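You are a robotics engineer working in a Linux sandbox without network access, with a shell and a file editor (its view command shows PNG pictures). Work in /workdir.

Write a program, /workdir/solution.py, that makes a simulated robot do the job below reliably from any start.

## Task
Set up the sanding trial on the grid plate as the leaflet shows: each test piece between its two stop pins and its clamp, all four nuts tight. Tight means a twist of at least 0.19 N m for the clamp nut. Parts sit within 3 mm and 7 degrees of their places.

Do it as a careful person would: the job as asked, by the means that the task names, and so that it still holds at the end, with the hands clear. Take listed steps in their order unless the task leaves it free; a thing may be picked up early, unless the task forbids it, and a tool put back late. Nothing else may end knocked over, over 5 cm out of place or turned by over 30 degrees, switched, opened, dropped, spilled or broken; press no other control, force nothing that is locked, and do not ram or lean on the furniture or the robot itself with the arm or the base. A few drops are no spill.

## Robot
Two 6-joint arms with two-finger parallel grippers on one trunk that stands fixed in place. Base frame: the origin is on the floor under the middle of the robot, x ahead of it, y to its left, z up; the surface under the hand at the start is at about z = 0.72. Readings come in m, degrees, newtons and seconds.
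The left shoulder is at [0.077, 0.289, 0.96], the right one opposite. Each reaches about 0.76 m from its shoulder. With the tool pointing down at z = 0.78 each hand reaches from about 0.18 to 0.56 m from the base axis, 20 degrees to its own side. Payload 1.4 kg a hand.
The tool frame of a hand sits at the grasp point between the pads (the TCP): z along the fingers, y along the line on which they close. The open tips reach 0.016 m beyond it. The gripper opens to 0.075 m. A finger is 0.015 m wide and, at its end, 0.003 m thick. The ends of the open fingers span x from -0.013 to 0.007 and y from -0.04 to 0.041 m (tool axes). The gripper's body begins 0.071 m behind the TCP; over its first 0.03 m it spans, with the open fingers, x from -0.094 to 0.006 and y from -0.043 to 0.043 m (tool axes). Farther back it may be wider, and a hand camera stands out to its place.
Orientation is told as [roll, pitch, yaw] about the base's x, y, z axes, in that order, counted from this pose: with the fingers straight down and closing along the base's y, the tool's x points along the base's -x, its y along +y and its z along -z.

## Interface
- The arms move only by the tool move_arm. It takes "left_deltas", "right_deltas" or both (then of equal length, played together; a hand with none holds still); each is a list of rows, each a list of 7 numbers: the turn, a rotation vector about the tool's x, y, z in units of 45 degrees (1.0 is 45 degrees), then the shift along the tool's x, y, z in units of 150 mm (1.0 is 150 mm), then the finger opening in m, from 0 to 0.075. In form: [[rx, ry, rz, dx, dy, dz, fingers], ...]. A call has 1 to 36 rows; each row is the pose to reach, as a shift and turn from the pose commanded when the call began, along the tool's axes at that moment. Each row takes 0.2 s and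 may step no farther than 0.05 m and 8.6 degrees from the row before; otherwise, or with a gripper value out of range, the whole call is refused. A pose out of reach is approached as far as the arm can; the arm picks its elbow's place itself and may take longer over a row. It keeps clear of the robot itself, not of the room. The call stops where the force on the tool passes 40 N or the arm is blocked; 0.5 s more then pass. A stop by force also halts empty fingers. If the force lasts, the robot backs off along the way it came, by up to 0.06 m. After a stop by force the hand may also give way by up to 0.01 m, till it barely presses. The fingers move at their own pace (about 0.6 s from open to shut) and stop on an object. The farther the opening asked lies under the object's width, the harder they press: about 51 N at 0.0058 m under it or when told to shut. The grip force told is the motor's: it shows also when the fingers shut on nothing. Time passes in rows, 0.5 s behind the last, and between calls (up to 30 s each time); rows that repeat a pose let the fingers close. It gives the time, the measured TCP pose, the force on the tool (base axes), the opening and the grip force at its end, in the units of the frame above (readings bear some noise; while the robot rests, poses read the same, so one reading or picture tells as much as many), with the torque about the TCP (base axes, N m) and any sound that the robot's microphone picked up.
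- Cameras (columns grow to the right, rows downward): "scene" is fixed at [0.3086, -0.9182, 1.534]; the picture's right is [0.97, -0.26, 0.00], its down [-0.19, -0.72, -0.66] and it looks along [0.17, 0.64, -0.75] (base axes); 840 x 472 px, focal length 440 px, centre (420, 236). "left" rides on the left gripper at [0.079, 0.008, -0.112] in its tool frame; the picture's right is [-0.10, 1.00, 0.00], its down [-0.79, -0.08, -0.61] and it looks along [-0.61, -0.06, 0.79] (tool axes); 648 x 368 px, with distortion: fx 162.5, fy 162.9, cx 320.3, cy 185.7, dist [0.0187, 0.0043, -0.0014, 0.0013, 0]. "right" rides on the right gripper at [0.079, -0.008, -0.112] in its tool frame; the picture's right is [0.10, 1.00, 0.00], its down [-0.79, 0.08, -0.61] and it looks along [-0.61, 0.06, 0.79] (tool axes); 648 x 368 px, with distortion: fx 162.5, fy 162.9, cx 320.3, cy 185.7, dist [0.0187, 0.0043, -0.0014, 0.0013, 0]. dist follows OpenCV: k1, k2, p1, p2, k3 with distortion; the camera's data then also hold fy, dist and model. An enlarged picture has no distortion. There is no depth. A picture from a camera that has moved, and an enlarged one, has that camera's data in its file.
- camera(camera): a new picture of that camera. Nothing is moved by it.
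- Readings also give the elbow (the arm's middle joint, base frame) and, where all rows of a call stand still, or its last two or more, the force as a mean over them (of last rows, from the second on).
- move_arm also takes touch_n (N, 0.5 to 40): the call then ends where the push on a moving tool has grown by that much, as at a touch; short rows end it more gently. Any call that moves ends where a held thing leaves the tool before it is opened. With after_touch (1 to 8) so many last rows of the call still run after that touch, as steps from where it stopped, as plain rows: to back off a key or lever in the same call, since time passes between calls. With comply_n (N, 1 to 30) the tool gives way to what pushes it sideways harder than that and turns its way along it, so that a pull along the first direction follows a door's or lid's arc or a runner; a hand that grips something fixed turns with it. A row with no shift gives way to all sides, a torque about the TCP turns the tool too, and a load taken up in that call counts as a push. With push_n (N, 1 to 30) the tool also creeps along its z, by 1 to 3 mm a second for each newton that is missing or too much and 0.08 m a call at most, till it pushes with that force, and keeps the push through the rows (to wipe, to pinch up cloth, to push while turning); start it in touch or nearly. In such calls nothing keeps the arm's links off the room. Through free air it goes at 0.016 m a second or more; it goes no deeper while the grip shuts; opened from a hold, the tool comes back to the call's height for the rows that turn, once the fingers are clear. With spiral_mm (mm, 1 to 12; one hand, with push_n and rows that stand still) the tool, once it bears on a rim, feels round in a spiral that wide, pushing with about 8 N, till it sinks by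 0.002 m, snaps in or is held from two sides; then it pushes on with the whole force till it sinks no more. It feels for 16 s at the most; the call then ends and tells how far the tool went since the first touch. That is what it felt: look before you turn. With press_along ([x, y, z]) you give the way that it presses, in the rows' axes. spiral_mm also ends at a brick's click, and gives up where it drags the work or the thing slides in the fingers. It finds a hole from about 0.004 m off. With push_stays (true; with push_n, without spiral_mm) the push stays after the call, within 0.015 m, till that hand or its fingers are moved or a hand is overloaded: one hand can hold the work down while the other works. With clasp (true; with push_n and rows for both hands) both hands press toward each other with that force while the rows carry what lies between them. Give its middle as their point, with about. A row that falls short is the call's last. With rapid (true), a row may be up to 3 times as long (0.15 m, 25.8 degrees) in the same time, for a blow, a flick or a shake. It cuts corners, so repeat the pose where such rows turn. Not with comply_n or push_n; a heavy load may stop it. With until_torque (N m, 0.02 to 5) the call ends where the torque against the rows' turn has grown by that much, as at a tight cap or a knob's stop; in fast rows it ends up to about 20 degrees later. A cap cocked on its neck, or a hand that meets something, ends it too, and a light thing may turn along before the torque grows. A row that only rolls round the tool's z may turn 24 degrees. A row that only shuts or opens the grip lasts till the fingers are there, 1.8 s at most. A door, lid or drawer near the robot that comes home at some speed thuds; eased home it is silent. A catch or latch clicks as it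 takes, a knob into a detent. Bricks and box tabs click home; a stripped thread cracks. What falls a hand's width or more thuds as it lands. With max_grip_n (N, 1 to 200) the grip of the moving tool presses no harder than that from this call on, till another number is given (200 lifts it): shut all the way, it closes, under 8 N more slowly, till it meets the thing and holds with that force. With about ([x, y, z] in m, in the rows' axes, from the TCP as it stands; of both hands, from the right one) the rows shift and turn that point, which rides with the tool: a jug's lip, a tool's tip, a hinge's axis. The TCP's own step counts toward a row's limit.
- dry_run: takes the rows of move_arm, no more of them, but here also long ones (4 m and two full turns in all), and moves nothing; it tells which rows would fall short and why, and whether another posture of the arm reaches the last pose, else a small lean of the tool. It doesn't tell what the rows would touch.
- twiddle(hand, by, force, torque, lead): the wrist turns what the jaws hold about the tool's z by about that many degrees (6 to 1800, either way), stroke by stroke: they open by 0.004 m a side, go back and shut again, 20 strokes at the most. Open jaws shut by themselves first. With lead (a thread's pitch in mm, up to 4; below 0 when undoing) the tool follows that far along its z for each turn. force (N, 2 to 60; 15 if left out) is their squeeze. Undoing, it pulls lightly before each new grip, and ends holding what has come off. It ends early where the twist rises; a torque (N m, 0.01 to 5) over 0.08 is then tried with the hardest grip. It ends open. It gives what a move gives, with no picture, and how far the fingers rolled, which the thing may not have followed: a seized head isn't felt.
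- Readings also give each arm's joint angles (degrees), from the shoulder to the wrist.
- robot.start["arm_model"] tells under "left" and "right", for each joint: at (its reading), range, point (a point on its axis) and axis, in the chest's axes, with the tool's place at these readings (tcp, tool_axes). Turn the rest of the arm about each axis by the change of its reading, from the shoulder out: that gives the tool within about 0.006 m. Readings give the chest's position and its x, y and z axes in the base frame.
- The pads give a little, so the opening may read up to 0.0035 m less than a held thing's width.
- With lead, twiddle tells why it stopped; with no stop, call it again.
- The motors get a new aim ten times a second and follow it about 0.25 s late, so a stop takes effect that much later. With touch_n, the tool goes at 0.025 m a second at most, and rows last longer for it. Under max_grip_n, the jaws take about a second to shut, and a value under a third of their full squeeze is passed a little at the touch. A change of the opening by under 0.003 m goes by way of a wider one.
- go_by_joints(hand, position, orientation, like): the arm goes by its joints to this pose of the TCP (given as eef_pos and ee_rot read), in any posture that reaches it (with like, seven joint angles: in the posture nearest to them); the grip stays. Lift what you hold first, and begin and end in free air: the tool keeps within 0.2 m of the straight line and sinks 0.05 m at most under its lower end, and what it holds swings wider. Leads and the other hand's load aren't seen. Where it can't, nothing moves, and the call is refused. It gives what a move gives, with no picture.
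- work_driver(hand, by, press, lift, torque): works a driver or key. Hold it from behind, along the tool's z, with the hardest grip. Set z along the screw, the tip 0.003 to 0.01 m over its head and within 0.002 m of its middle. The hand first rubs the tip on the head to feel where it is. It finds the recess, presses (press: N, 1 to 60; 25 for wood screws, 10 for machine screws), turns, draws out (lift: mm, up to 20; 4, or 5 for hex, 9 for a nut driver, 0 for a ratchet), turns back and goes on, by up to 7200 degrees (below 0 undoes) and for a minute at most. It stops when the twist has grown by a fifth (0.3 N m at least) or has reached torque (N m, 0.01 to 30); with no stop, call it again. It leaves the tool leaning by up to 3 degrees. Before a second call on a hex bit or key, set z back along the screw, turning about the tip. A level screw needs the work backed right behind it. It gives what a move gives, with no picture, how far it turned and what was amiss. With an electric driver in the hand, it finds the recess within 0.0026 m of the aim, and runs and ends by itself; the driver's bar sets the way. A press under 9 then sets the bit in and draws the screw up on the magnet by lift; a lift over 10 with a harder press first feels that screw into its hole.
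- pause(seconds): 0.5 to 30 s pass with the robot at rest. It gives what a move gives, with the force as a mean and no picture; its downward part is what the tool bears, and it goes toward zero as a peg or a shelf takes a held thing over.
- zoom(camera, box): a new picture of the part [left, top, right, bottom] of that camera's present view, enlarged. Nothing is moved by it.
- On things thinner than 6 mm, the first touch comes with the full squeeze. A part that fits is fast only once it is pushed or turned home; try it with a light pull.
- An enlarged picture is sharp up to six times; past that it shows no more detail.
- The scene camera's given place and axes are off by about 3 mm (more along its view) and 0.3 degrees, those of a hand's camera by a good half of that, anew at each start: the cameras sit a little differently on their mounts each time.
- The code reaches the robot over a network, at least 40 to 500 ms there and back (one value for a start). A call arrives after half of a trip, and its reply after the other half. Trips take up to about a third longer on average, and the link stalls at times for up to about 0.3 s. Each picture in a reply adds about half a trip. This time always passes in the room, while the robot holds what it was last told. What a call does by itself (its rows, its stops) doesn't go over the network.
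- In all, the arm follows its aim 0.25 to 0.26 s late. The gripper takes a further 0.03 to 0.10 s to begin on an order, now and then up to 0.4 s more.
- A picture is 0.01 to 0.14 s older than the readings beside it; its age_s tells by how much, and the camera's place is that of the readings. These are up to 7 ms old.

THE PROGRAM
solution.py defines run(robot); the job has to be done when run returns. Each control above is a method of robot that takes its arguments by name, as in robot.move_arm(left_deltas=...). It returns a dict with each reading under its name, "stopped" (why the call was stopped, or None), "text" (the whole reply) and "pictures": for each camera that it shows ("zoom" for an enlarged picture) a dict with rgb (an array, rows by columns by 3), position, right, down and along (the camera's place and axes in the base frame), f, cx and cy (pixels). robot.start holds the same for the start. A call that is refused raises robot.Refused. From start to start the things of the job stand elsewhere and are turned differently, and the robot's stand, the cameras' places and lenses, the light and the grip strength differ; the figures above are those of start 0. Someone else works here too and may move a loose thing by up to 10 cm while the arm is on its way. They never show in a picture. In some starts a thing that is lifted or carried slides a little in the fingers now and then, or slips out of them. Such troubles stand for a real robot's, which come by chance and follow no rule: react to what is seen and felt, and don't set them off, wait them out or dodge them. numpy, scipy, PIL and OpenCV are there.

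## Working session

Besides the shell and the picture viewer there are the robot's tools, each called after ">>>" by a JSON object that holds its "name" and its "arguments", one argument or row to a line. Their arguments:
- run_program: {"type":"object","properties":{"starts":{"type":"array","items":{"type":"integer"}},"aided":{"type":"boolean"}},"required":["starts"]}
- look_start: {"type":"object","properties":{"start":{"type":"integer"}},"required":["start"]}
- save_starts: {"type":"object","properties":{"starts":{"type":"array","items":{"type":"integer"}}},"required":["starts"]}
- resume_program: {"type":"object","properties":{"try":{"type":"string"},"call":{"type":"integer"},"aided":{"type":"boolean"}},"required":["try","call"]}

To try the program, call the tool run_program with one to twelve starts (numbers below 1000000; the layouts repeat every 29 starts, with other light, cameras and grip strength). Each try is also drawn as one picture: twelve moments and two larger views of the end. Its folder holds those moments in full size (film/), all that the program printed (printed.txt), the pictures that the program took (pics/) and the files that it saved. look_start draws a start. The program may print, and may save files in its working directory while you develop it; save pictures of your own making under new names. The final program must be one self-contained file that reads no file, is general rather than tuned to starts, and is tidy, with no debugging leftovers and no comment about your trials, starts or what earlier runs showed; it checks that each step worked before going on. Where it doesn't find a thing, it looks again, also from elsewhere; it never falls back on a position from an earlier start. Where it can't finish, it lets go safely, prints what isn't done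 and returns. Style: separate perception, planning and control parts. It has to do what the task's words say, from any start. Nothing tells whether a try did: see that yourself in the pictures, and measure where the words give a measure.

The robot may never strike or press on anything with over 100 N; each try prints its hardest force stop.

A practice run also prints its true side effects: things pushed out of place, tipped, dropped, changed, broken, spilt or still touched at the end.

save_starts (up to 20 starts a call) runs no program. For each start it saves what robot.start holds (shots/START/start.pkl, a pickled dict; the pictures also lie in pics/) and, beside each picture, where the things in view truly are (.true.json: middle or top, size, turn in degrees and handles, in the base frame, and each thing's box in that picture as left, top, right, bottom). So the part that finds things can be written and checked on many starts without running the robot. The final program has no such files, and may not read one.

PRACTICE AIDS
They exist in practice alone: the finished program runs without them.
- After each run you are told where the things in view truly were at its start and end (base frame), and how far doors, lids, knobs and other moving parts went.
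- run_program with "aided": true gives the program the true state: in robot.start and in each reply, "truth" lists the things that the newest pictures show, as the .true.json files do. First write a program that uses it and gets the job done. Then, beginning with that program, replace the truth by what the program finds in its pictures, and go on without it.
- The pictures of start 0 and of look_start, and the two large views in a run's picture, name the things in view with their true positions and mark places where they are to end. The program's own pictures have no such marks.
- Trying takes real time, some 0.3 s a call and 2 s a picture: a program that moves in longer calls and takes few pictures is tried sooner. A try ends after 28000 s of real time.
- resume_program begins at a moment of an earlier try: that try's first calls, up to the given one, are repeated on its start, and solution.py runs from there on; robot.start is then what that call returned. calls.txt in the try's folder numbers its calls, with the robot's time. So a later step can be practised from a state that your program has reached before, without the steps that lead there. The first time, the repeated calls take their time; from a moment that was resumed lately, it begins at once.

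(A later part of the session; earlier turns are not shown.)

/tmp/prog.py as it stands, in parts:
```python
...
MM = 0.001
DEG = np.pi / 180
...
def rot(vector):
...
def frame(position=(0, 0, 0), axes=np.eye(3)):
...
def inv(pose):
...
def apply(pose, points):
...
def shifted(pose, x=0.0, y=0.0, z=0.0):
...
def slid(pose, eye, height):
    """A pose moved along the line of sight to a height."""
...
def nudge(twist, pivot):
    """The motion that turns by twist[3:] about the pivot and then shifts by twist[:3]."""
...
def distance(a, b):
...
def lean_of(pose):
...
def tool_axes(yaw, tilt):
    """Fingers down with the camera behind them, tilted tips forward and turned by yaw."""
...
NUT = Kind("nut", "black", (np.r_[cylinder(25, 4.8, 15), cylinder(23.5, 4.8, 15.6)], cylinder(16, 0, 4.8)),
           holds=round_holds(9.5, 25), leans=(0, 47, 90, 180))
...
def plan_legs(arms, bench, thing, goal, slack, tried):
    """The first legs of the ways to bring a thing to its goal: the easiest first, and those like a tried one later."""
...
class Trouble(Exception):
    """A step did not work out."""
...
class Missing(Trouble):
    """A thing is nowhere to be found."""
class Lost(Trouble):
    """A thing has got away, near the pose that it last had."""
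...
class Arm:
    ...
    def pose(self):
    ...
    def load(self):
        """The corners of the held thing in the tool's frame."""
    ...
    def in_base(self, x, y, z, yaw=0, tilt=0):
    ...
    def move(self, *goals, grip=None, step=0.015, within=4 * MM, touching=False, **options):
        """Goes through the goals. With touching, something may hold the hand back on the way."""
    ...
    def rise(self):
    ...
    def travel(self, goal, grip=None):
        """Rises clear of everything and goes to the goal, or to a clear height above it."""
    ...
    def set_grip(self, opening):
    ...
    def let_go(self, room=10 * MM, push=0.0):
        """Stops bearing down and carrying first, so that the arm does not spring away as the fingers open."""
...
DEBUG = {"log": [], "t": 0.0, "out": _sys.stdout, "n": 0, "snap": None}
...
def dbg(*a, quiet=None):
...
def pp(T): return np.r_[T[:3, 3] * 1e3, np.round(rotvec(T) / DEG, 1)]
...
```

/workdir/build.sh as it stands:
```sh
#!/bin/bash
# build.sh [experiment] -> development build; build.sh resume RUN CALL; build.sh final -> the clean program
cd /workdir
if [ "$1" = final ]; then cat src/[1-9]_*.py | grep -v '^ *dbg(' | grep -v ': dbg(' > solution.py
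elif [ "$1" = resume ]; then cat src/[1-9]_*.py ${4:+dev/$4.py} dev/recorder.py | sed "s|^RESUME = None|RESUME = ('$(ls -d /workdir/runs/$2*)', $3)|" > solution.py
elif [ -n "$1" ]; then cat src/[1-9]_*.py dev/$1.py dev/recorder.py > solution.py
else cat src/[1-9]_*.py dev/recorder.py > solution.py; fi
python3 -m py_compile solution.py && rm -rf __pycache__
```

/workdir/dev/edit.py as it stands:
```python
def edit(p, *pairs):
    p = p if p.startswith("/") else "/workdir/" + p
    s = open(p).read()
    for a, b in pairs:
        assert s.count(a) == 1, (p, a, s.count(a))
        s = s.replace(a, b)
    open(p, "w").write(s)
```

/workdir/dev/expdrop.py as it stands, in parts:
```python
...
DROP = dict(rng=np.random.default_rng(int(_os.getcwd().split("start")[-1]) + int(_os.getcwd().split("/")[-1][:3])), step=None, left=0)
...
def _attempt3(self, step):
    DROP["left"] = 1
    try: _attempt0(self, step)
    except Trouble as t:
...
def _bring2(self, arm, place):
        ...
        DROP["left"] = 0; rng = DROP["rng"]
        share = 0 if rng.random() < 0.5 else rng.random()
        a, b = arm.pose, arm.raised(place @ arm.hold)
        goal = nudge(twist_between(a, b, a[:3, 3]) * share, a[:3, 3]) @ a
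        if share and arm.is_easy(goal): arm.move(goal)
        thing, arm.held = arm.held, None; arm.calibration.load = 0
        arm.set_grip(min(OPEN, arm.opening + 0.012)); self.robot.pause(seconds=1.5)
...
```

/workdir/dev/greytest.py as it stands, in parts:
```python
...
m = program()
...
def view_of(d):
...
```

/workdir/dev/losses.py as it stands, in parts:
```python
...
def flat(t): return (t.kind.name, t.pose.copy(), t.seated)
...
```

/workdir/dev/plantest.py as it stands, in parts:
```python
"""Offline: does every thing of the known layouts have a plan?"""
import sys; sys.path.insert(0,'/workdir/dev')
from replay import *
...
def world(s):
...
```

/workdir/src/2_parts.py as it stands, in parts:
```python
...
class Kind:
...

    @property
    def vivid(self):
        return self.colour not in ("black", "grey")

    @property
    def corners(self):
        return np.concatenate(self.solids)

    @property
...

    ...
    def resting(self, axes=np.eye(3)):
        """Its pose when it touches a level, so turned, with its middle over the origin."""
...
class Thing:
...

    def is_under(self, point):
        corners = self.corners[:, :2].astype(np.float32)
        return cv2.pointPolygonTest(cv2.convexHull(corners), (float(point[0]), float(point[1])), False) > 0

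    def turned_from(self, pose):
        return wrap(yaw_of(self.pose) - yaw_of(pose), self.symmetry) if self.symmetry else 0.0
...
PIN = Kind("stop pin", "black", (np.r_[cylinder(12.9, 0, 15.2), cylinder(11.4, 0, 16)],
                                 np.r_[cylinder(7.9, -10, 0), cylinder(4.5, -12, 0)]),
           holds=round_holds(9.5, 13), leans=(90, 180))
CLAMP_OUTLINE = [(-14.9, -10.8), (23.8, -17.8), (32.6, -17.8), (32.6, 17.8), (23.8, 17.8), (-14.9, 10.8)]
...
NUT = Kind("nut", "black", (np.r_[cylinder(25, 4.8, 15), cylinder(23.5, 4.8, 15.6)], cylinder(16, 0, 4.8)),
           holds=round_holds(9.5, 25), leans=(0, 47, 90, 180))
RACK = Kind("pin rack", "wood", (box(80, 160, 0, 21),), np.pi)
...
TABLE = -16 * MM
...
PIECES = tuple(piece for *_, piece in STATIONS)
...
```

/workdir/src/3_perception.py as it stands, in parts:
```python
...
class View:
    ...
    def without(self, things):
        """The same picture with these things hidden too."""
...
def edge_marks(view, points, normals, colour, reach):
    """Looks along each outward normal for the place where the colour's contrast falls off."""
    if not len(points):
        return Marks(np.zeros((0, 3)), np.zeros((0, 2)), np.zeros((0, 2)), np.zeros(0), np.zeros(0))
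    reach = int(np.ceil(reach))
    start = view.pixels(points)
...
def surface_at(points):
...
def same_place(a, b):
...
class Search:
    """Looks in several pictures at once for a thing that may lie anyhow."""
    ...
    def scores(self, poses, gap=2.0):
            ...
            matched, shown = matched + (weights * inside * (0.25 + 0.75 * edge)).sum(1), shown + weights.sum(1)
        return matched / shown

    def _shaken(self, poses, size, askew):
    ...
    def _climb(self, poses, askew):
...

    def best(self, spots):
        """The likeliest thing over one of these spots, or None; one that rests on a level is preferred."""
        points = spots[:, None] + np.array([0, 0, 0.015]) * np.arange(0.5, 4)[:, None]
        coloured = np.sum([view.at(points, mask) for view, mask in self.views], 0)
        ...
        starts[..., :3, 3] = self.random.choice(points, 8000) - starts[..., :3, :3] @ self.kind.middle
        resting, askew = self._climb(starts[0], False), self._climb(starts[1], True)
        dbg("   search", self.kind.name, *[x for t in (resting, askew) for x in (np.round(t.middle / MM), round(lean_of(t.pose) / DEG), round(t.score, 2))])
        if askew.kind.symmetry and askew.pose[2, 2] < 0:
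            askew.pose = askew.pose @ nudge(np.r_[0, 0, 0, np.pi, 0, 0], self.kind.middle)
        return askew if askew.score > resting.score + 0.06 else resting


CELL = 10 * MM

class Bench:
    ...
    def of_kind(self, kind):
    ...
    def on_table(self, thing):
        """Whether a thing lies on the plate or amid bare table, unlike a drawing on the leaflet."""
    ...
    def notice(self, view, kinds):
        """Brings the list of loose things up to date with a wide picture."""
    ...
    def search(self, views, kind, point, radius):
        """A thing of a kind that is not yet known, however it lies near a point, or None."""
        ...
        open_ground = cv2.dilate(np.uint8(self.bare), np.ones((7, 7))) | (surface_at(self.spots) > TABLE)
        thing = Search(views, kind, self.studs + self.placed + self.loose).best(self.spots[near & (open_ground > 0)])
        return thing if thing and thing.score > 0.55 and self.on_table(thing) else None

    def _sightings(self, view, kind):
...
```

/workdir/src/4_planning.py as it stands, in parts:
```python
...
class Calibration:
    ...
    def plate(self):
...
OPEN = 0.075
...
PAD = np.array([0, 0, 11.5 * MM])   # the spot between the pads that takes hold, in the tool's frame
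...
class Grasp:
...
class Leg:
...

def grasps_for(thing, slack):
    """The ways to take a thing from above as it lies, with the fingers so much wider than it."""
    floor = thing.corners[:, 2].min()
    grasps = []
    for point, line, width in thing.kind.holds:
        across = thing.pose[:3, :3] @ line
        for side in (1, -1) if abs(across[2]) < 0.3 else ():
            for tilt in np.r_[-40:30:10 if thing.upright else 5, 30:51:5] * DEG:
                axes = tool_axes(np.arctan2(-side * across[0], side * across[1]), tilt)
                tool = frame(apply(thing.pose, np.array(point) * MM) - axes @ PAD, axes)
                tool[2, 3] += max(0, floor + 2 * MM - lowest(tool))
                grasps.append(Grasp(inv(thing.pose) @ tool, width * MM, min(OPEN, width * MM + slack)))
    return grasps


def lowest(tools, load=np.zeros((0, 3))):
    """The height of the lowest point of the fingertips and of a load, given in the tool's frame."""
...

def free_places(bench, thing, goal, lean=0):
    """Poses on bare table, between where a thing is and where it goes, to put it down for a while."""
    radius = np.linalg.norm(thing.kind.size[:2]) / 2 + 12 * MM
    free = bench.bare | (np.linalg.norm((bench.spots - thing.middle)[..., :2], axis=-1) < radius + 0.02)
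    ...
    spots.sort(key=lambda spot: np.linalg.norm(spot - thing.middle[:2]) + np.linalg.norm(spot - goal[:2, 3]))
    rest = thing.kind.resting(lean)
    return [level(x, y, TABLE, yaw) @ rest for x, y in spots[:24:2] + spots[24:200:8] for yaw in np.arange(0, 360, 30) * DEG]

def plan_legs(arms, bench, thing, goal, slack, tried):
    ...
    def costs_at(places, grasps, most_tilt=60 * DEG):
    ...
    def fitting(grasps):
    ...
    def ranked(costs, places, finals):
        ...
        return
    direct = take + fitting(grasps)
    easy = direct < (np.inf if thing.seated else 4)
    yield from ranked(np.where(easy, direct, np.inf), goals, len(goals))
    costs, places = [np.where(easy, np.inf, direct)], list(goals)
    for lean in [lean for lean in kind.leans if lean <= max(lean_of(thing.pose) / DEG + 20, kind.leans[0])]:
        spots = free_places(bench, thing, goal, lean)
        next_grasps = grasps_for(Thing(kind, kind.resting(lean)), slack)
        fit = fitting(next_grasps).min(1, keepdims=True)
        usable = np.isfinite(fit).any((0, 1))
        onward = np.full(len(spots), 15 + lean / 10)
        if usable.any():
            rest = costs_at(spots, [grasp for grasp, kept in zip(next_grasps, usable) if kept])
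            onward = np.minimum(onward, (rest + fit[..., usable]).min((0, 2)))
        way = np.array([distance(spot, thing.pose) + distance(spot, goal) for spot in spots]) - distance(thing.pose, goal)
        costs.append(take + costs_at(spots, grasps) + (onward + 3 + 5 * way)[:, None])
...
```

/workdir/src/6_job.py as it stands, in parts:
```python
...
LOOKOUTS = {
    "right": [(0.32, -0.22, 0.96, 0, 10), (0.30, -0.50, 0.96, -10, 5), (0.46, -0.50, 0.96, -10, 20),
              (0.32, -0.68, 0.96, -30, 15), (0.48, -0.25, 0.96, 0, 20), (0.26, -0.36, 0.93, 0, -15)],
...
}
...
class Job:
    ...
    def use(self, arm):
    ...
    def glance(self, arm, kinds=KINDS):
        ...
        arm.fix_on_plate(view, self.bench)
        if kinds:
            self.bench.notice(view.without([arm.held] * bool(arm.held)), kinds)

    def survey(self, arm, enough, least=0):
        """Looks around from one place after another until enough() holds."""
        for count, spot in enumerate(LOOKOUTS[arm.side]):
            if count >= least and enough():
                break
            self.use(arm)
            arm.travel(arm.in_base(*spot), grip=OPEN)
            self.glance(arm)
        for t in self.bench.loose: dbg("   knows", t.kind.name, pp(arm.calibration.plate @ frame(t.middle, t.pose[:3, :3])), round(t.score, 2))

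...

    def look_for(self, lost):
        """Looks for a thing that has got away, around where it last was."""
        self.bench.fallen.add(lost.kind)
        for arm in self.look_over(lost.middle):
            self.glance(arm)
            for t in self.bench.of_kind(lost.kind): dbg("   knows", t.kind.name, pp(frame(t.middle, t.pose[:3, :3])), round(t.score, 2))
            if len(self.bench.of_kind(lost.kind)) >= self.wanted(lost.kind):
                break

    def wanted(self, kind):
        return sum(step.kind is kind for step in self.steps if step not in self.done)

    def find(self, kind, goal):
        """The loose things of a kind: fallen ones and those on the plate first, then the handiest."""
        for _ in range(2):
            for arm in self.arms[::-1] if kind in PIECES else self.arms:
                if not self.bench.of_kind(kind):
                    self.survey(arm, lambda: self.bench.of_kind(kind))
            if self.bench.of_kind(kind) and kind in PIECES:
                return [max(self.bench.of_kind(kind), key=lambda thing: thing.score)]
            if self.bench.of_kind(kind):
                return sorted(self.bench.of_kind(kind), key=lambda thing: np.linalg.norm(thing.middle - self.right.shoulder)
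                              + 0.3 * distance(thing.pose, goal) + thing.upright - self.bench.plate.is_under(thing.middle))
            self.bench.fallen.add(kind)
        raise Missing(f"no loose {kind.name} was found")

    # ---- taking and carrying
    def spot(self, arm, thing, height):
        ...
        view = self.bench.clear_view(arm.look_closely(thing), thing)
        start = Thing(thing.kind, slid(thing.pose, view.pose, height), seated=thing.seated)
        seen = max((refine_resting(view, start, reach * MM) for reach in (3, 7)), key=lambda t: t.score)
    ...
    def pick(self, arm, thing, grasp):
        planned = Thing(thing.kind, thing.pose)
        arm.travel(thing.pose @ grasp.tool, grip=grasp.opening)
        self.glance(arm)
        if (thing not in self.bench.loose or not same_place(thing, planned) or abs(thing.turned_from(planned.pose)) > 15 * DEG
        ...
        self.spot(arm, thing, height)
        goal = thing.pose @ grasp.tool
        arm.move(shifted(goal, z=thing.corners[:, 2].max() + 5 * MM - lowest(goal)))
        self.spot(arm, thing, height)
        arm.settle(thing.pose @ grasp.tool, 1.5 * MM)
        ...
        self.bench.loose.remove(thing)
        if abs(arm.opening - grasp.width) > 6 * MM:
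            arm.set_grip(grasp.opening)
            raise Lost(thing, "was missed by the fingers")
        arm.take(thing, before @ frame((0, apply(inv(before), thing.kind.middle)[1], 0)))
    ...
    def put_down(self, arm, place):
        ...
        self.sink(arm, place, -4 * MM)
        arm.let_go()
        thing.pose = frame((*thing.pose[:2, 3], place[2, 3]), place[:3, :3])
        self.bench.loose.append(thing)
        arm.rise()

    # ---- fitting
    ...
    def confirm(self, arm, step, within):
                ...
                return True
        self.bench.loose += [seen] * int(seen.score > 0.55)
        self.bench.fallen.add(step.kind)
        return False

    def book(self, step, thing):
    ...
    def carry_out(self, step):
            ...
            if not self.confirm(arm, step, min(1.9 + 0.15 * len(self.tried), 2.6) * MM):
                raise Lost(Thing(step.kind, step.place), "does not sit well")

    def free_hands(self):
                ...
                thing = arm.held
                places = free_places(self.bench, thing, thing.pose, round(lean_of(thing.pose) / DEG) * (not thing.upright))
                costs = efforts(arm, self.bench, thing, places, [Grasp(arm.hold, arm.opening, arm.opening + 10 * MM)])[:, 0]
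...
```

View /workdir/pics/show.png

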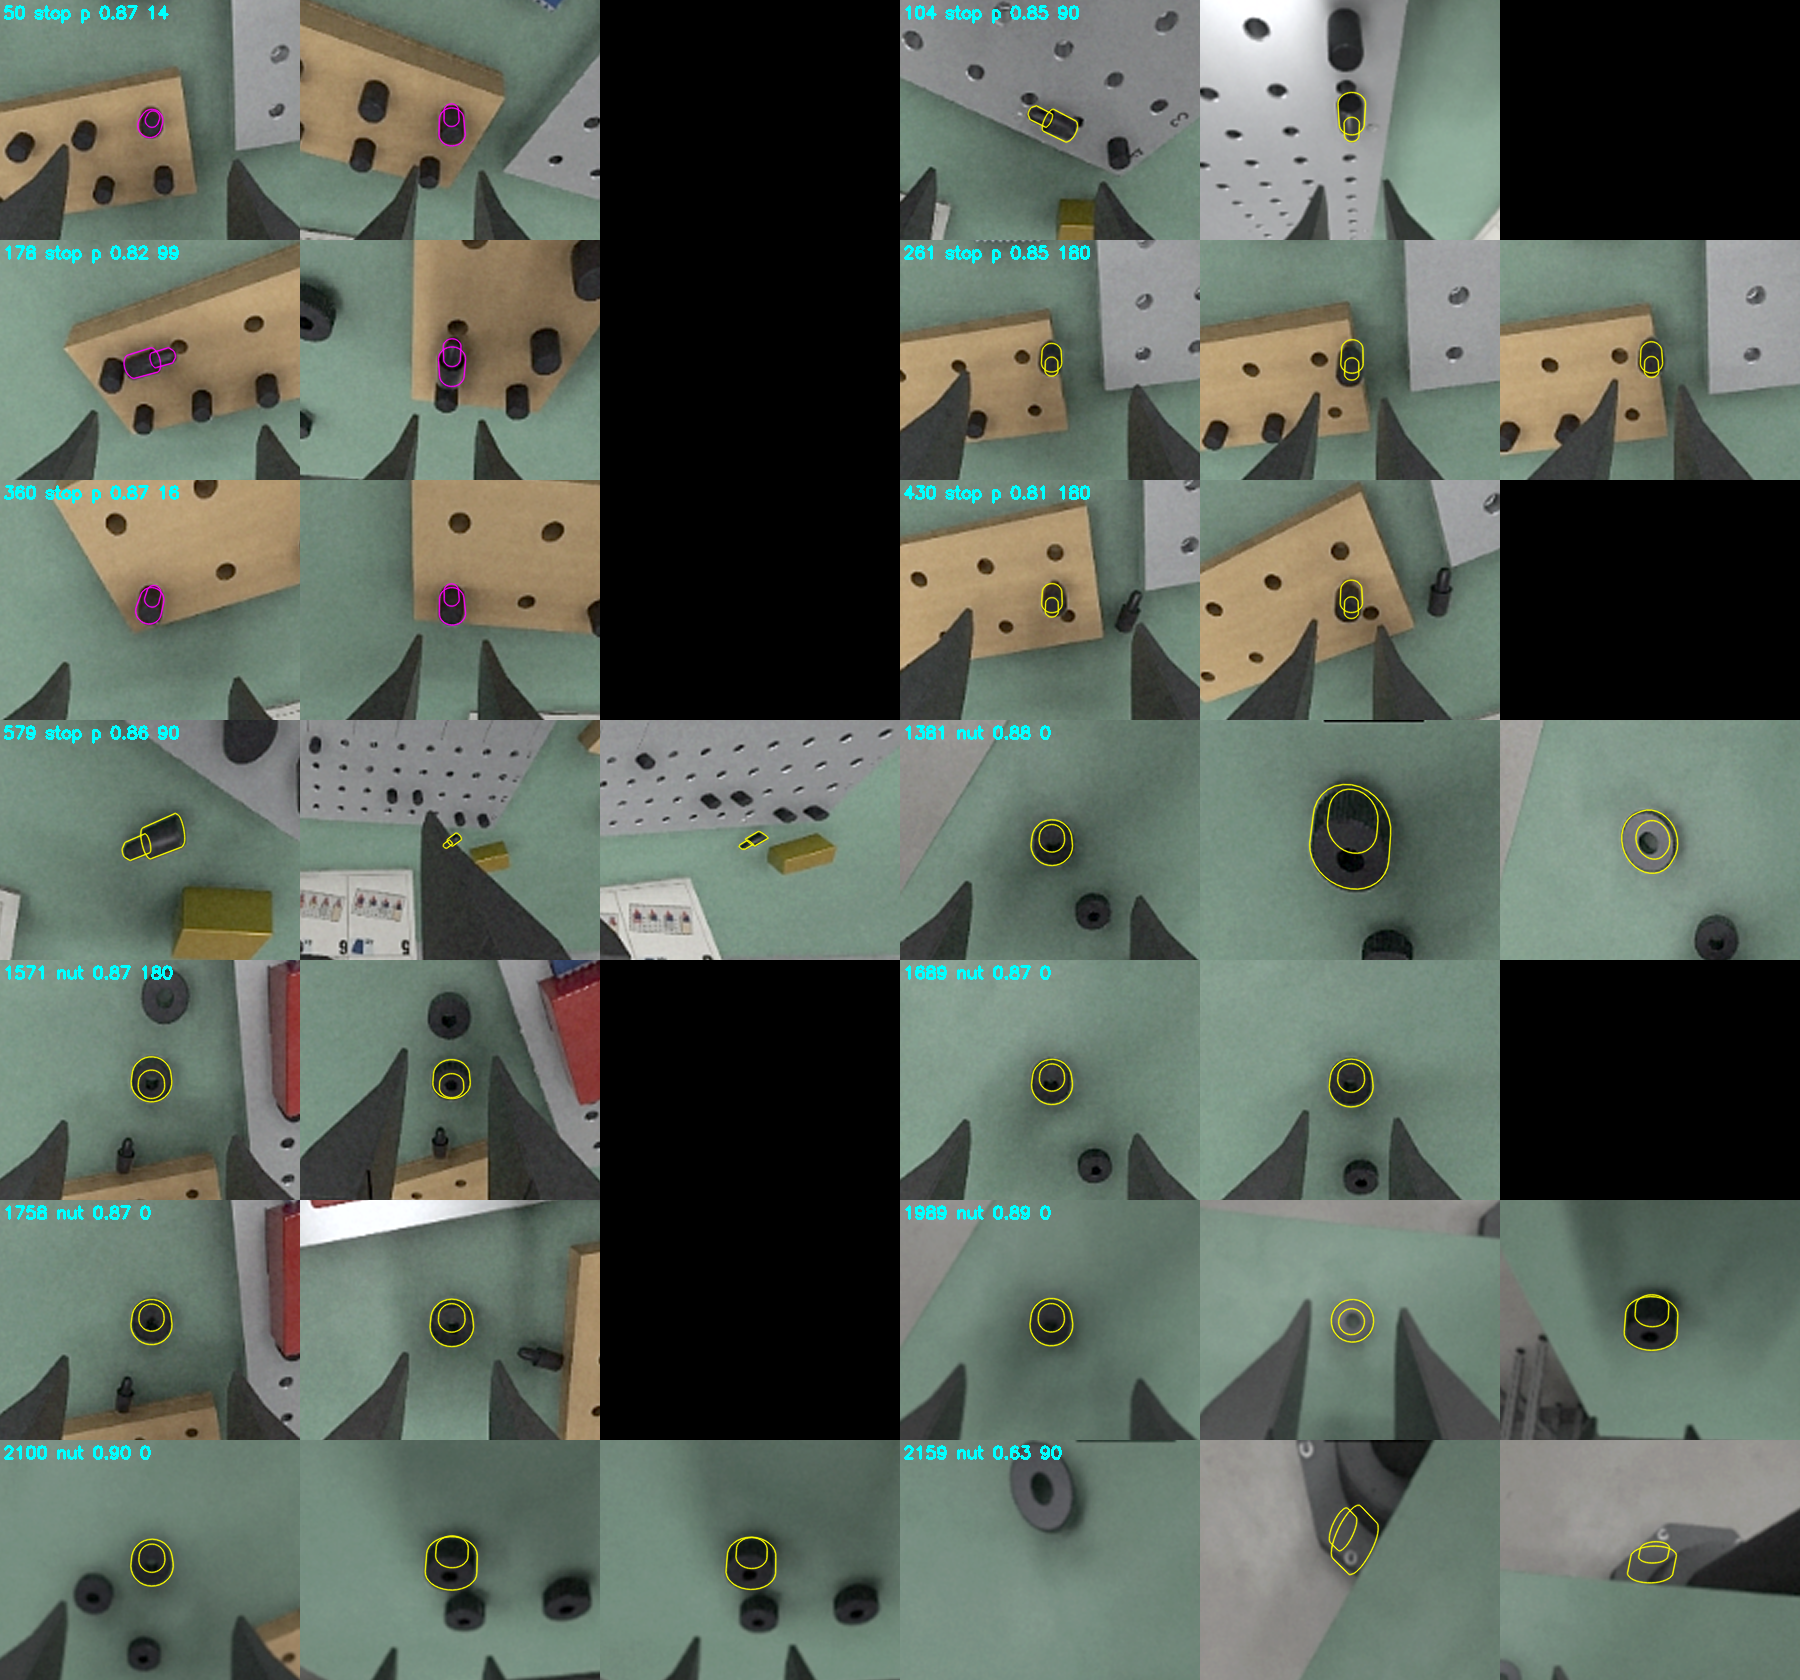

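```bash
cd /workdir && cat > /tmp/e4.py <<'EOF'
import sys; sys.path.insert(0,'/workdir/dev')
from edit import edit
edit('src/2_parts.py',
 ("leans=(90, 180))", "leans=(90,))"),
 ("leans=(0, 47, 90, 180))", "leans=(0, 47, 90))"),
 ('''    @property
    def symmetry(self):
''', '''    @property
    def needs_righting(self):
        """Whether it has to be laid flat first, since no exact hold on it can be had."""
        return self.askew and self.kind.symmetry > 0

    @property
    def symmetry(self):
'''),
)
edit('src/3_perception.py',
 ("        return matched / shown\n", "        return matched / shown * (poses[:, 2, 2] > -0.1)\n"),
 ('''    def best(self, spots):
        """The likeliest thing over one of these spots, or None; one that rests on a level is preferred."""
''', '''    def over(self, spots):
        """The likeliest thing near these spots that rests on a level, and the likeliest that lies askew."""
'''),
 ('''        if not len(points):
            return None
        starts =''', '''        if not len(points):
            return []
        starts ='''),
 ('''        resting, askew = self._climb(starts[0], False), self._climb(starts[1], True)
        dbg("   search", self.kind.name, *[x for t in (resting, askew) for x in (np.round(t.middle / MM), round(lean_of(t.pose) / DEG), round(t.score, 2))])
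        if askew.kind.symmetry and askew.pose[2, 2] < 0:
            askew.pose = askew.pose @ nudge(np.r_[0, 0, 0, np.pi, 0, 0], self.kind.middle)
        return askew if askew.score > resting.score + 0.06 else resting
''', '''        return [self._climb(starts[0], False), self._climb(starts[1], True)]
'''),
 ('''        thing = Search(views, kind, self.studs + self.placed + self.loose).best(self.spots[near & (open_ground > 0)])
        return thing if thing and thing.score > 0.55 and self.on_table(thing) else None
''', '''        found = Search(views, kind, self.studs + self.placed + self.loose).over(self.spots[near & (open_ground > 0)])
        dbg("   search", kind.name, *[x for t in found for x in (np.round(t.middle / MM), round(lean_of(t.pose) / DEG), round(t.score, 2))])
        found = [thing for thing in found if thing.score > 0.7 * len(views) / (len(views) + 0.3) and self.on_table(thing)]
        return max(found, key=lambda thing: thing.score - 0.06 * thing.askew, default=None)
'''),
)
edit('src/4_planning.py',
 ('''def grasps_for(thing, slack):
    """The ways to take a thing from above as it lies, with the fingers so much wider than it."""
    floor = thing.corners[:, 2].min()
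    grasps = []
    for point, line, width in thing.kind.holds:
        across = thing.pose[:3, :3] @ line
        for side in (1, -1) if abs(across[2]) < 0.3 else ():
            for tilt in np.r_[-40:30:10 if thing.upright else 5, 30:51:5] * DEG:
                axes = tool_axes(np.arctan2(-side * across[0], side * across[1]), tilt)
                tool = frame(apply(thing.pose, np.array(point) * MM) - axes @ PAD, axes)
                tool[2, 3] += max(0, floor + 2 * MM - lowest(tool))
                grasps.append(Grasp(inv(thing.pose) @ tool, width * MM, min(OPEN, width * MM + slack)))
    return grasps
''', '''def holds_on(thing):
    """Where a thing can be held as it lies: points between the pads, each with a line to close on and the width."""
    if not thing.needs_righting:
        return [(apply(thing.pose, np.array(point) * MM), thing.pose[:3, :3] @ line, width * MM)
                for point, line, width in thing.kind.holds]
    holds = []
    for axis in sorted(thing.pose[:3, :3].T, key=lambda axis: abs(axis[2]))[:2]:
        along = np.r_[axis[:2], 0] / np.hypot(*axis[:2])
        across = np.cross((0, 0, 1), along)
        span = (thing.corners - thing.middle) @ across
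        centre = thing.middle + across * (span.max() + span.min()) / 2
        holds += [(centre + axis * share * np.ptp(thing.corners @ axis), across, np.ptp(span)) for share in (0, -0.2, 0.2)]
    return [hold for hold in holds if hold[2] < OPEN - 6 * MM]


def grasps_for(thing, slack):
    """The ways to take a thing from above as it lies, with the fingers so much wider than it."""
    floor = thing.corners[:, 2].min()
    grasps = []
    for point, across, width in holds_on(thing):
        for side in (1, -1) if abs(across[2]) < 0.3 else ():
            for tilt in np.r_[-40:30:10 if thing.kind.symmetry or thing.upright else 5, 30:51:5] * DEG:
                axes = tool_axes(np.arctan2(-side * across[0], side * across[1]), tilt)
                tool = frame(point - axes @ PAD, axes)
                tool[2, 3] += max(0, floor + 2 * MM - lowest(tool))
                grasps.append(Grasp(inv(thing.pose) @ tool, width, min(OPEN, width + slack)))
    return grasps
'''),
 ('''def free_places(bench, thing, goal, lean=0):
    """Poses on bare table, between where a thing is and where it goes, to put it down for a while."""
''', '''def pose_to_leave(thing):
    """How to set a held thing on a level: flat or as it is; if it needs righting, so that it drops flat."""
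    lean = lean_of(thing.pose)
    kept = min(lean, 40 * DEG) if thing.needs_righting else lean * (not thing.upright)
    hinge = np.cross(thing.pose[:3, 2], (0, 0, 1))
    return thing.kind.resting(rot(hinge * (lean - kept) / max(np.sin(lean), 1e-9)) @ thing.pose[:3, :3])


def free_places(bench, thing, goal, rest):
    """Poses like rest on bare table, between where a thing is and where it goes, to put it down for a while."""
'''),
 ('''    rest = thing.kind.resting(lean)
    return [level''', '''    return [level'''),
 ('''    direct = take + fitting(grasps)
    easy = direct < (np.inf if thing.seated else 4)
    yield from ranked(np.where(easy, direct, np.inf), goals, len(goals))
    costs, places = [np.where(easy, np.inf, direct)], list(goals)
    for lean in [lean for lean in kind.leans if lean <= max(lean_of(thing.pose) / DEG + 20, kind.leans[0])]:
        spots = free_places(bench, thing, goal, lean)
        next_grasps = grasps_for(Thing(kind, kind.resting(lean)), slack)
        fit = fitting(next_grasps).min(1, keepdims=True)
        usable = np.isfinite(fit).any((0, 1))
        onward = np.full(len(spots), 15 + lean / 10)
        if usable.any():
            rest = costs_at(spots, [grasp for grasp, kept in zip(next_grasps, usable) if kept])
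            onward = np.minimum(onward, (rest + fit[..., usable]).min((0, 2)))
''', '''    direct = take + fitting(grasps) + np.where(thing.needs_righting, np.inf, 0)
    easy = direct < (np.inf if thing.seated else 4)
    yield from ranked(np.where(easy, direct, np.inf), goals, len(goals))
    costs, places = [np.where(easy, np.inf, direct)], list(goals)
    rests = kind.rests[:1] + [rest for rest in kind.rests[1:] if lean_of(rest) < lean_of(thing.pose) + 20 * DEG]
    for rest in [pose_to_leave(thing)] if thing.needs_righting else rests:
        spots = free_places(bench, thing, goal, rest)
        next_grasps = grasps_for(Thing(kind, rest, askew=thing.needs_righting), slack)
        fit = fitting(next_grasps).min(1, keepdims=True)
        usable = np.isfinite(fit).any((0, 1))
        onward = np.full(len(spots), 15 + lean_of(rest) / (10 * DEG))
        if usable.any():
            again = costs_at(spots, [grasp for grasp, kept in zip(next_grasps, usable) if kept])
            onward = np.minimum(onward, (again + fit[..., usable]).min((0, 2)))
'''),
)
edit('src/6_job.py',
 ('''        if kinds:
            self.bench.notice(view.without([arm.held] * bool(arm.held)), kinds)
''', '''        if kinds:
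            self.bench.notice(view.without([arm.held] * bool(arm.held)), kinds)
        return view
'''),
 ('''        """Looks around from one place after another until enough() holds."""
        for count, spot in enumerate(LOOKOUTS[arm.side]):
            if count >= least and enough():
                break
            self.use(arm)
            arm.travel(arm.in_base(*spot), grip=OPEN)
            self.glance(arm)
''', '''        """Looks around from one place after another until enough() holds; returns the pictures."""
        views = []
        for spot in LOOKOUTS[arm.side]:
            if len(views) >= least and enough():
                break
            self.use(arm)
            arm.travel(arm.in_base(*spot), grip=OPEN)
            views.append(self.glance(arm))
'''),
 ('''round(t.score, 2))

    def look_over(self, point):
        """Brings one camera after another to where it sees a point well, and yields its arm."""
        for turn, height in ((0, 0.07), (60, 0.09), (-60, 0.09)):
''', '''round(t.score, 2))
        return views

    def look_over(self, point, height=0.07):
        """Brings one camera after another to where it sees a point well, and yields its arm."""
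        for turn in (0, 60, -60):
'''),
 ('''    def look_for(self, lost):
        """Looks for a thing that has got away, around where it last was."""
        self.bench.fallen.add(lost.kind)
        for arm in self.look_over(lost.middle):
            self.glance(arm)
            for t in self.bench.of_kind(lost.kind): dbg("   knows", t.kind.name, pp(frame(t.middle, t.pose[:3, :3])), round(t.score, 2))
            if len(self.bench.of_kind(lost.kind)) >= self.wanted(lost.kind):
                break
''', '''    def look_for(self, lost):
        """Looks from three sides for a thing that has got away: where it last was, then where it seems to be."""
        kind, point = lost.kind, lost.middle
        for last in (False, False, True):
            others = [other for other in KINDS if other is PIN or other is not kind]
            views = [self.glance(arm, others) for arm in self.look_over(point, 0.1)]
            thing = self.bench.search(views, kind, point, 0.2) if views else None
            if not thing:
                return
            if last or np.linalg.norm((thing.middle - point)[:2]) < 0.07:
                self.bench.loose.append(thing)
                if len(self.bench.of_kind(kind)) >= self.wanted(kind):
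                    return
            else:
                point = thing.middle
'''),
 ('''        for _ in range(2):
            for arm in self.arms[::-1] if kind in PIECES else self.arms:
                if not self.bench.of_kind(kind):
                    self.survey(arm, lambda: self.bench.of_kind(kind))
            if self.bench.of_kind(kind) and kind in PIECES:
                return [max(self.bench.of_kind(kind), key=lambda thing: thing.score)]
            if self.bench.of_kind(kind):
                return sorted(self.bench.of_kind(kind), key=lambda thing: np.linalg.norm(thing.middle - self.right.shoulder)
                              + 0.3 * distance(thing.pose, goal) + thing.upright - self.bench.plate.is_under(thing.middle))
            self.bench.fallen.add(kind)
        raise Missing(f"no loose {kind.name} was found")
''', '''        def known():
            return self.bench.of_kind(kind)

        for arm in self.arms[::-1] if kind in PIECES else self.arms:
            for view in self.survey(arm, known):
                hint = None if known() else self.bench.search([view], kind, view.pose[:3, 3], 0.3)
                if hint:
                    self.look_for(hint)
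        if not known():
            raise Missing(f"no loose {kind.name} was found")
        if kind in PIECES:
            return [max(known(), key=lambda thing: thing.score)]
        return sorted(known(), key=lambda thing: np.linalg.norm(thing.middle - self.right.shoulder)
                      + 0.3 * distance(thing.pose, goal) + thing.upright - (surface_at(thing.middle) > TABLE))
'''),
 ("start = Thing(thing.kind, slid(thing.pose, view.pose, height), seated=thing.seated)", "start = replace(thing, pose=slid(thing.pose, view.pose, height))"),
 ('''        planned = Thing(thing.kind, thing.pose)
        arm.travel(thing.pose @ grasp.tool, grip=grasp.opening)
''', '''        def above(gap):
            goal = thing.pose @ grasp.tool
            return shifted(goal, z=thing.corners[:, 2].max() + gap - lowest(goal))

        planned = replace(thing)
        arm.travel(above(10 * MM), grip=grasp.opening)
'''),
 ('''        goal = thing.pose @ grasp.tool
        arm.move(shifted(goal, z=thing.corners[:, 2].max() + 5 * MM - lowest(goal)))
''', '''        arm.move(above(5 * MM))
'''),
 ("if abs(arm.opening - grasp.width) > 6 * MM:\n            arm.set_grip(grasp.opening)\n            raise Lost(thing, \"was missed",
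  "if abs(arm.opening - grasp.width) > (grasp.width - 6 * MM if thing.needs_righting else 6 * MM):\n            arm.set_grip(grasp.opening)\n            raise Lost(thing, \"was missed"),
 ('''        arm.let_go()
        thing.pose = frame((*thing.pose[:2, 3], place[2, 3]), place[:3, :3])
        self.bench.loose.append(thing)
        arm.rise()
''', '''        arm.let_go((10 if thing.upright else 16) * MM)
        thing.pose = frame((*thing.pose[:2, 3], place[2, 3]), place[:3, :3])
        if thing.upright and thing.kind is not PIN:
            self.bench.loose.append(thing)
            arm.rise()
        else:
            arm.move(arm.pose @ frame((0, 0, -35 * MM)), step=8 * MM, within=np.inf)
            self.look_for(thing)
'''),
 ('''        self.bench.loose += [seen] * int(seen.score > 0.55)
        self.bench.fallen.add(step.kind)
        return False
''', '''        if step.kind is PIN and seen.score > 0.55:
            self.bench.loose.append(seen)
        else:
            self.look_for(seen)
        return False
'''),
 ('''raise Lost(Thing(step.kind, step.place), "does not sit well")''', '''raise Trouble(f"the {step.kind.name} does not sit well")'''),
 ("free_places(self.bench, thing, thing.pose, round(lean_of(thing.pose) / DEG) * (not thing.upright))", "free_places(self.bench, thing, thing.pose, pose_to_leave(thing))"),
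)
edit('src/2_parts.py',
 ('''    def is_under(self, point):
        corners = self.corners[:, :2].astype(np.float32)
        return cv2.pointPolygonTest(cv2.convexHull(corners), (float(point[0]), float(point[1])), False) > 0

''', ''))
EOF
python3 /tmp/e4.py; grep -n "is_under\|fallen\|\.leans\|resting(" src/*.py; cat dev/plantest.py
```

```text
src/2_parts.py:33:    def resting(self, axes=np.eye(3)):
src/2_parts.py:39:        return [self.resting(rot((0, lean * DEG, 0))) for lean in self.leans]
src/2_parts.py:48:    askew: bool = False        # whether it has fallen so that it leans or lies on something
src/3_perception.py:374:    rest = kind.resting()
src/3_perception.py:445:def refine_resting(view, thing, reach, height_doubt=1.0):
src/3_perception.py:589:                thing = refine_resting(self.clear_view(view, thing), thing, 5 * MM, 0.3)
src/4_planning.py:315:    return thing.kind.resting(rot(hinge * (lean - kept) / max(np.sin(lean), 1e-9)) @ thing.pose[:3, :3])
src/6_job.py:113:        """The loose things of a kind: fallen ones and those on the plate first, then the handiest."""
src/6_job.py:135:        seen = max((refine_resting(view, start, reach * MM) for reach in (3, 7)), key=lambda t: t.score)
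"""Offline: does every thing of the known layouts have a plan?"""
import sys; sys.path.insert(0,'/workdir/dev')
from replay import *
import json
m = program(); np.set_printoptions(precision=2, suppress=True, linewidth=200)
from prog import *
class R:
    def __init__(s, start): s.start = start
def world(s):
    start = pickle.load(open(f'/workdir/shots/{s}/start.pkl', 'rb'))
    job = Job(R(start))
    plate = None; job.arms = [job.right, job.left]
    for c in ('scene', 'left', 'right'):
        pic = start['pictures'][c]
        match, plate = find_plate(View(pic, colour_cast(pic["rgb"])))
        if match > 0.9: break
    if plate is None: return None
    for arm in job.arms: arm.calibration = Calibration(arm.chain, arm.angles, plate)
    T = {}
    for c in ('scene', 'left', 'right'):
        for t in json.load(open(f'/workdir/shots/{s}/pics/000_{c}.true.json'))['things']: T[(t['name'], tuple(t['centre']))] = t
    for t in T.values():
        kind = {'beech': BEECH, 'primed': PRIMED, 'brass': BRASS, 'lacquered': LACQUERED, 'stop': PIN, 'side': CLAMP}[t['name'].split()[0]]
        x, y, z = t['centre']
        if kind is PIN: pose = level(x, y, 0.741)
        else: pose = level(x, y, 0.72, (t['yaw'] + 90) * DEG) @ kind.resting()
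        job.bench.loose.append(Thing(kind, inv(plate) @ pose, seated=kind is PIN))
    b = apply(plate, job.bench.spots)
    job.bench.bare[:] = (b[..., 0] > 0.2) & (b[..., 0] < 0.65) & (np.abs(b[..., 1] + 0.2) < 0.55) & ~((job.bench.spots[..., 0] > 0.24) & (np.abs(job.bench.spots[..., 1]) < 0.2))
    return job, plate
if __name__ == "__main__":
  for s in range(15):
    w = world(s)
    if w is None: print(s, "no plate"); continue
    job, plate = w
    print(s, "plate", m.pp(plate))
    for step in job.steps:
        if step.kind in PIECES or (step.kind is CLAMP):
            thing = job.bench.of_kind(step.kind)[0]
            legs = plan_legs(job.arms, job.bench, thing, step.place, 0.014, [])
            leg = next(legs, None)
            q = m.DEBUG.get("quiet")
            if leg is None: print("   ", step.kind.name, step.letter, "NO PLAN")
            elif q[4] > 4 or not leg.final or "v" in sys.argv: print("   ", step.kind.name, step.letter, *q[1:])
            job.bench.loose.remove(thing); job.bench.placed.append(Thing(step.kind, step.place))
        elif step.kind is PIN:
            thing = job.find(PIN, step.place)[0]
            leg = next(plan_legs(job.arms, job.bench, thing, step.place, 0.014, []), None); q = m.DEBUG.get("quiet")
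            if leg is None: print("   ", step.kind.name, step.letter, "NO PLAN")
            elif q[4] > 4 or not leg.final or "v" in sys.argv: print("   ", step.kind.name, step.letter, *q[1:])
            job.bench.loose.remove(thing); job.bench.placed.append(Thing(step.kind, step.place, seated=True))
        else:
            print("    nut", step.letter, [(arm.side, round(np.arcsin(hold[0, 2]) / DEG), len(turning_range(arm, step.place, hold)) * 5) for arm, hold in ways_to_turn(job.arms, step.place)[:1]], end="\n" if step.letter == "D" else "")
```

```bash
cd /workdir && cat > /tmp/e5.py <<'EOF'
import sys; sys.path.insert(0,'/workdir/dev')
from edit import edit
edit('src/6_job.py',
 ('''        if step.kind is PIN and seen.score > 0.55:
            self.bench.loose.append(seen)
        else:
            self.look_for(seen)
        return False
''', '''        if step.kind is not PIN or seen.score < 0.55:
            self.look_for(seen)
        if seen.score >= 0.55 and not any(same_place(seen, other) for other in self.bench.of_kind(step.kind)):
            self.bench.loose.append(seen)
        return False
'''))
edit('dev/expdrop.py',
 ('    DROP["left"] = 1\n', '    DROP["left"] = DROP["rng"].random() < (0.12 if step.kind in (PIN, NUT) else 1)\n'),
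 ("share = 0 if rng.random() < 0.5 else rng.random()", "share = 1 - 0.6 * rng.random() ** 1.5"),
 ("a[:3, 3]) @ a\n", "a[:3, 3]) @ a\n        goal = shifted(goal, *rng.normal(size=2) * 0.008)\n"),
)
EOF
python3 /tmp/e5.py; ./build.sh expdrop && OMP_NUM_THREADS=1 python3 - <<'EOF'
import sys; sys.path.insert(0,'/workdir/dev')
sys.argv=['x']
from plantest import *
import time
job, plate = world(9)
def thing_of(f): return Thing({k.name: k for k in KINDS}[f[0]], f[1], seated=f[2])
from greytest import view_of
for run, calls in (("033_start9", (1157, 1399)), ("033_start0", (820,))):
  for c in pickle.load(open(f"/workdir/dev/loss_{run}.pkl", "rb")):
    if c["call"] not in calls: continue
    b = job.bench; lost = thing_of(c["lost"]); b.placed = [thing_of(t) for t in c["placed"]]; b.loose = [thing_of(t) for t in c["loose"]]; b.bare, b.covered = c["bare"], c["covered"]
    views = [view_of(d) for d in c["views"]]
    for v in views: v.__class__ = View
    t = b.search(views, lost.kind, lost.middle, 0.2); b.loose.append(t)
    goal = [s for s in job.steps if s.kind is t.kind][0].place
    for slack in (0.014, 0.007):
        t0 = time.time(); legs = plan_legs(job.arms, b, t, goal, slack, [])
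        for k, leg in zip(range(3), legs): print(*m.DEBUG["quiet"], round(lean_of(leg.place) / DEG), round(time.time() - t0, 1))
EOF
```

```text
#0 0s    search clamp [ -78. -124.    5.] 0 0.55 [ -78. -123.   13.] 40 0.9
      leg right [-158.19   30.98   -5.93  -30.7   -30.6    76.3 ] cost 22.7 tilts [0, 0] yaws -39 81 width 34 48 40 2.1
      leg right [-158.19   50.98   -5.93  -30.7   -30.6    76.3 ] cost 22.8 tilts [0, 0] yaws -39 81 width 34 48 40 2.1
      leg right [-158.19   10.98   -5.93  -30.7   -30.6    76.3 ] cost 22.8 tilts [0, 0] yaws -39 81 width 34 48 40 2.1
      leg right [-158.19   30.98   -5.93  -30.7   -30.6    76.3 ] cost 22.7 tilts [0, 0] yaws -39 81 width 34 41 40 2.3
      leg right [-158.19   50.98   -5.93  -30.7   -30.6    76.3 ] cost 22.8 tilts [0, 0] yaws -39 81 width 34 41 40 2.3
      leg right [-158.19   10.98   -5.93  -30.7   -30.6    76.3 ] cost 22.8 tilts [0, 0] yaws -39 81 width 34 41 40 2.3
#0 0s    search beech test piece [-12. 252.  -2.] 0 0.47 [-15. 239.  10.] 87 0.79
      leg right [ -4.86 272.43  -0.21  14.8   50.8  139.3 ] cost 24.1 tilts [10, 10] yaws -3 -33 width 31 45 40 1.1
      leg right [ 15.14 272.43  -0.21  14.8   50.8  139.3 ] cost 24.1 tilts [10, 10] yaws -3 -33 width 31 45 40 1.1
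      leg left [ 12.43 284.86  -0.21  36.5   20.1   54.5 ] cost 24.1 tilts [0, 0] yaws -3 -123 width 31 45 40 1.1
      leg right [ -4.86 272.43  -0.21  14.8   50.8  139.3 ] cost 24.1 tilts [10, 10] yaws -3 -33 width 31 38 40 1.1
      leg right [ 15.14 272.43  -0.21  14.8   50.8  139.3 ] cost 24.1 tilts [10, 10] yaws -3 -33 width 31 38 40 1.1
      leg left [ 12.43 284.86  -0.21  36.5   20.1   54.5 ] cost 24.1 tilts [0, 0] yaws -3 -123 width 31 38 40 1.1
#0 0s    search lacquered test piece [ 15. -40.  14.] 0 0.5 [ 15. -46.  31.] 29 0.84
      leg right [ 185.46 -115.84    3.87   34.7     3.2  -112.9 ] cost 8.6 tilts [-10, -10] yaws 37 -113 width 55 69 29 1.0
      leg right [ 185.46  -95.84    3.87   34.7     3.2  -112.9 ] cost 8.7 tilts [-10, -10] yaws 37 -113 width 55 69 29 1.0
      leg right [ 185.46 -135.84    3.87   34.7     3.2  -112.9 ] cost 9.0 tilts [-10, -10] yaws 37 -113 width 55 69 29 1.0
      leg right [ 185.46 -115.84    3.87   34.7     3.2  -112.9 ] cost 7.0 tilts [-10, -10] yaws 37 -113 width 55 62 29 1.2
      leg right [ 185.46  -95.84    3.87   34.7     3.2  -112.9 ] cost 7.1 tilts [-10, -10] yaws 37 -113 width 55 62 29 1.2
      leg right [ 185.46 -135.84    3.87   34.7     3.2  -112.9 ] cost 7.2 tilts [-10, -10] yaws 37 -113 width 55 62 29 1.2
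```

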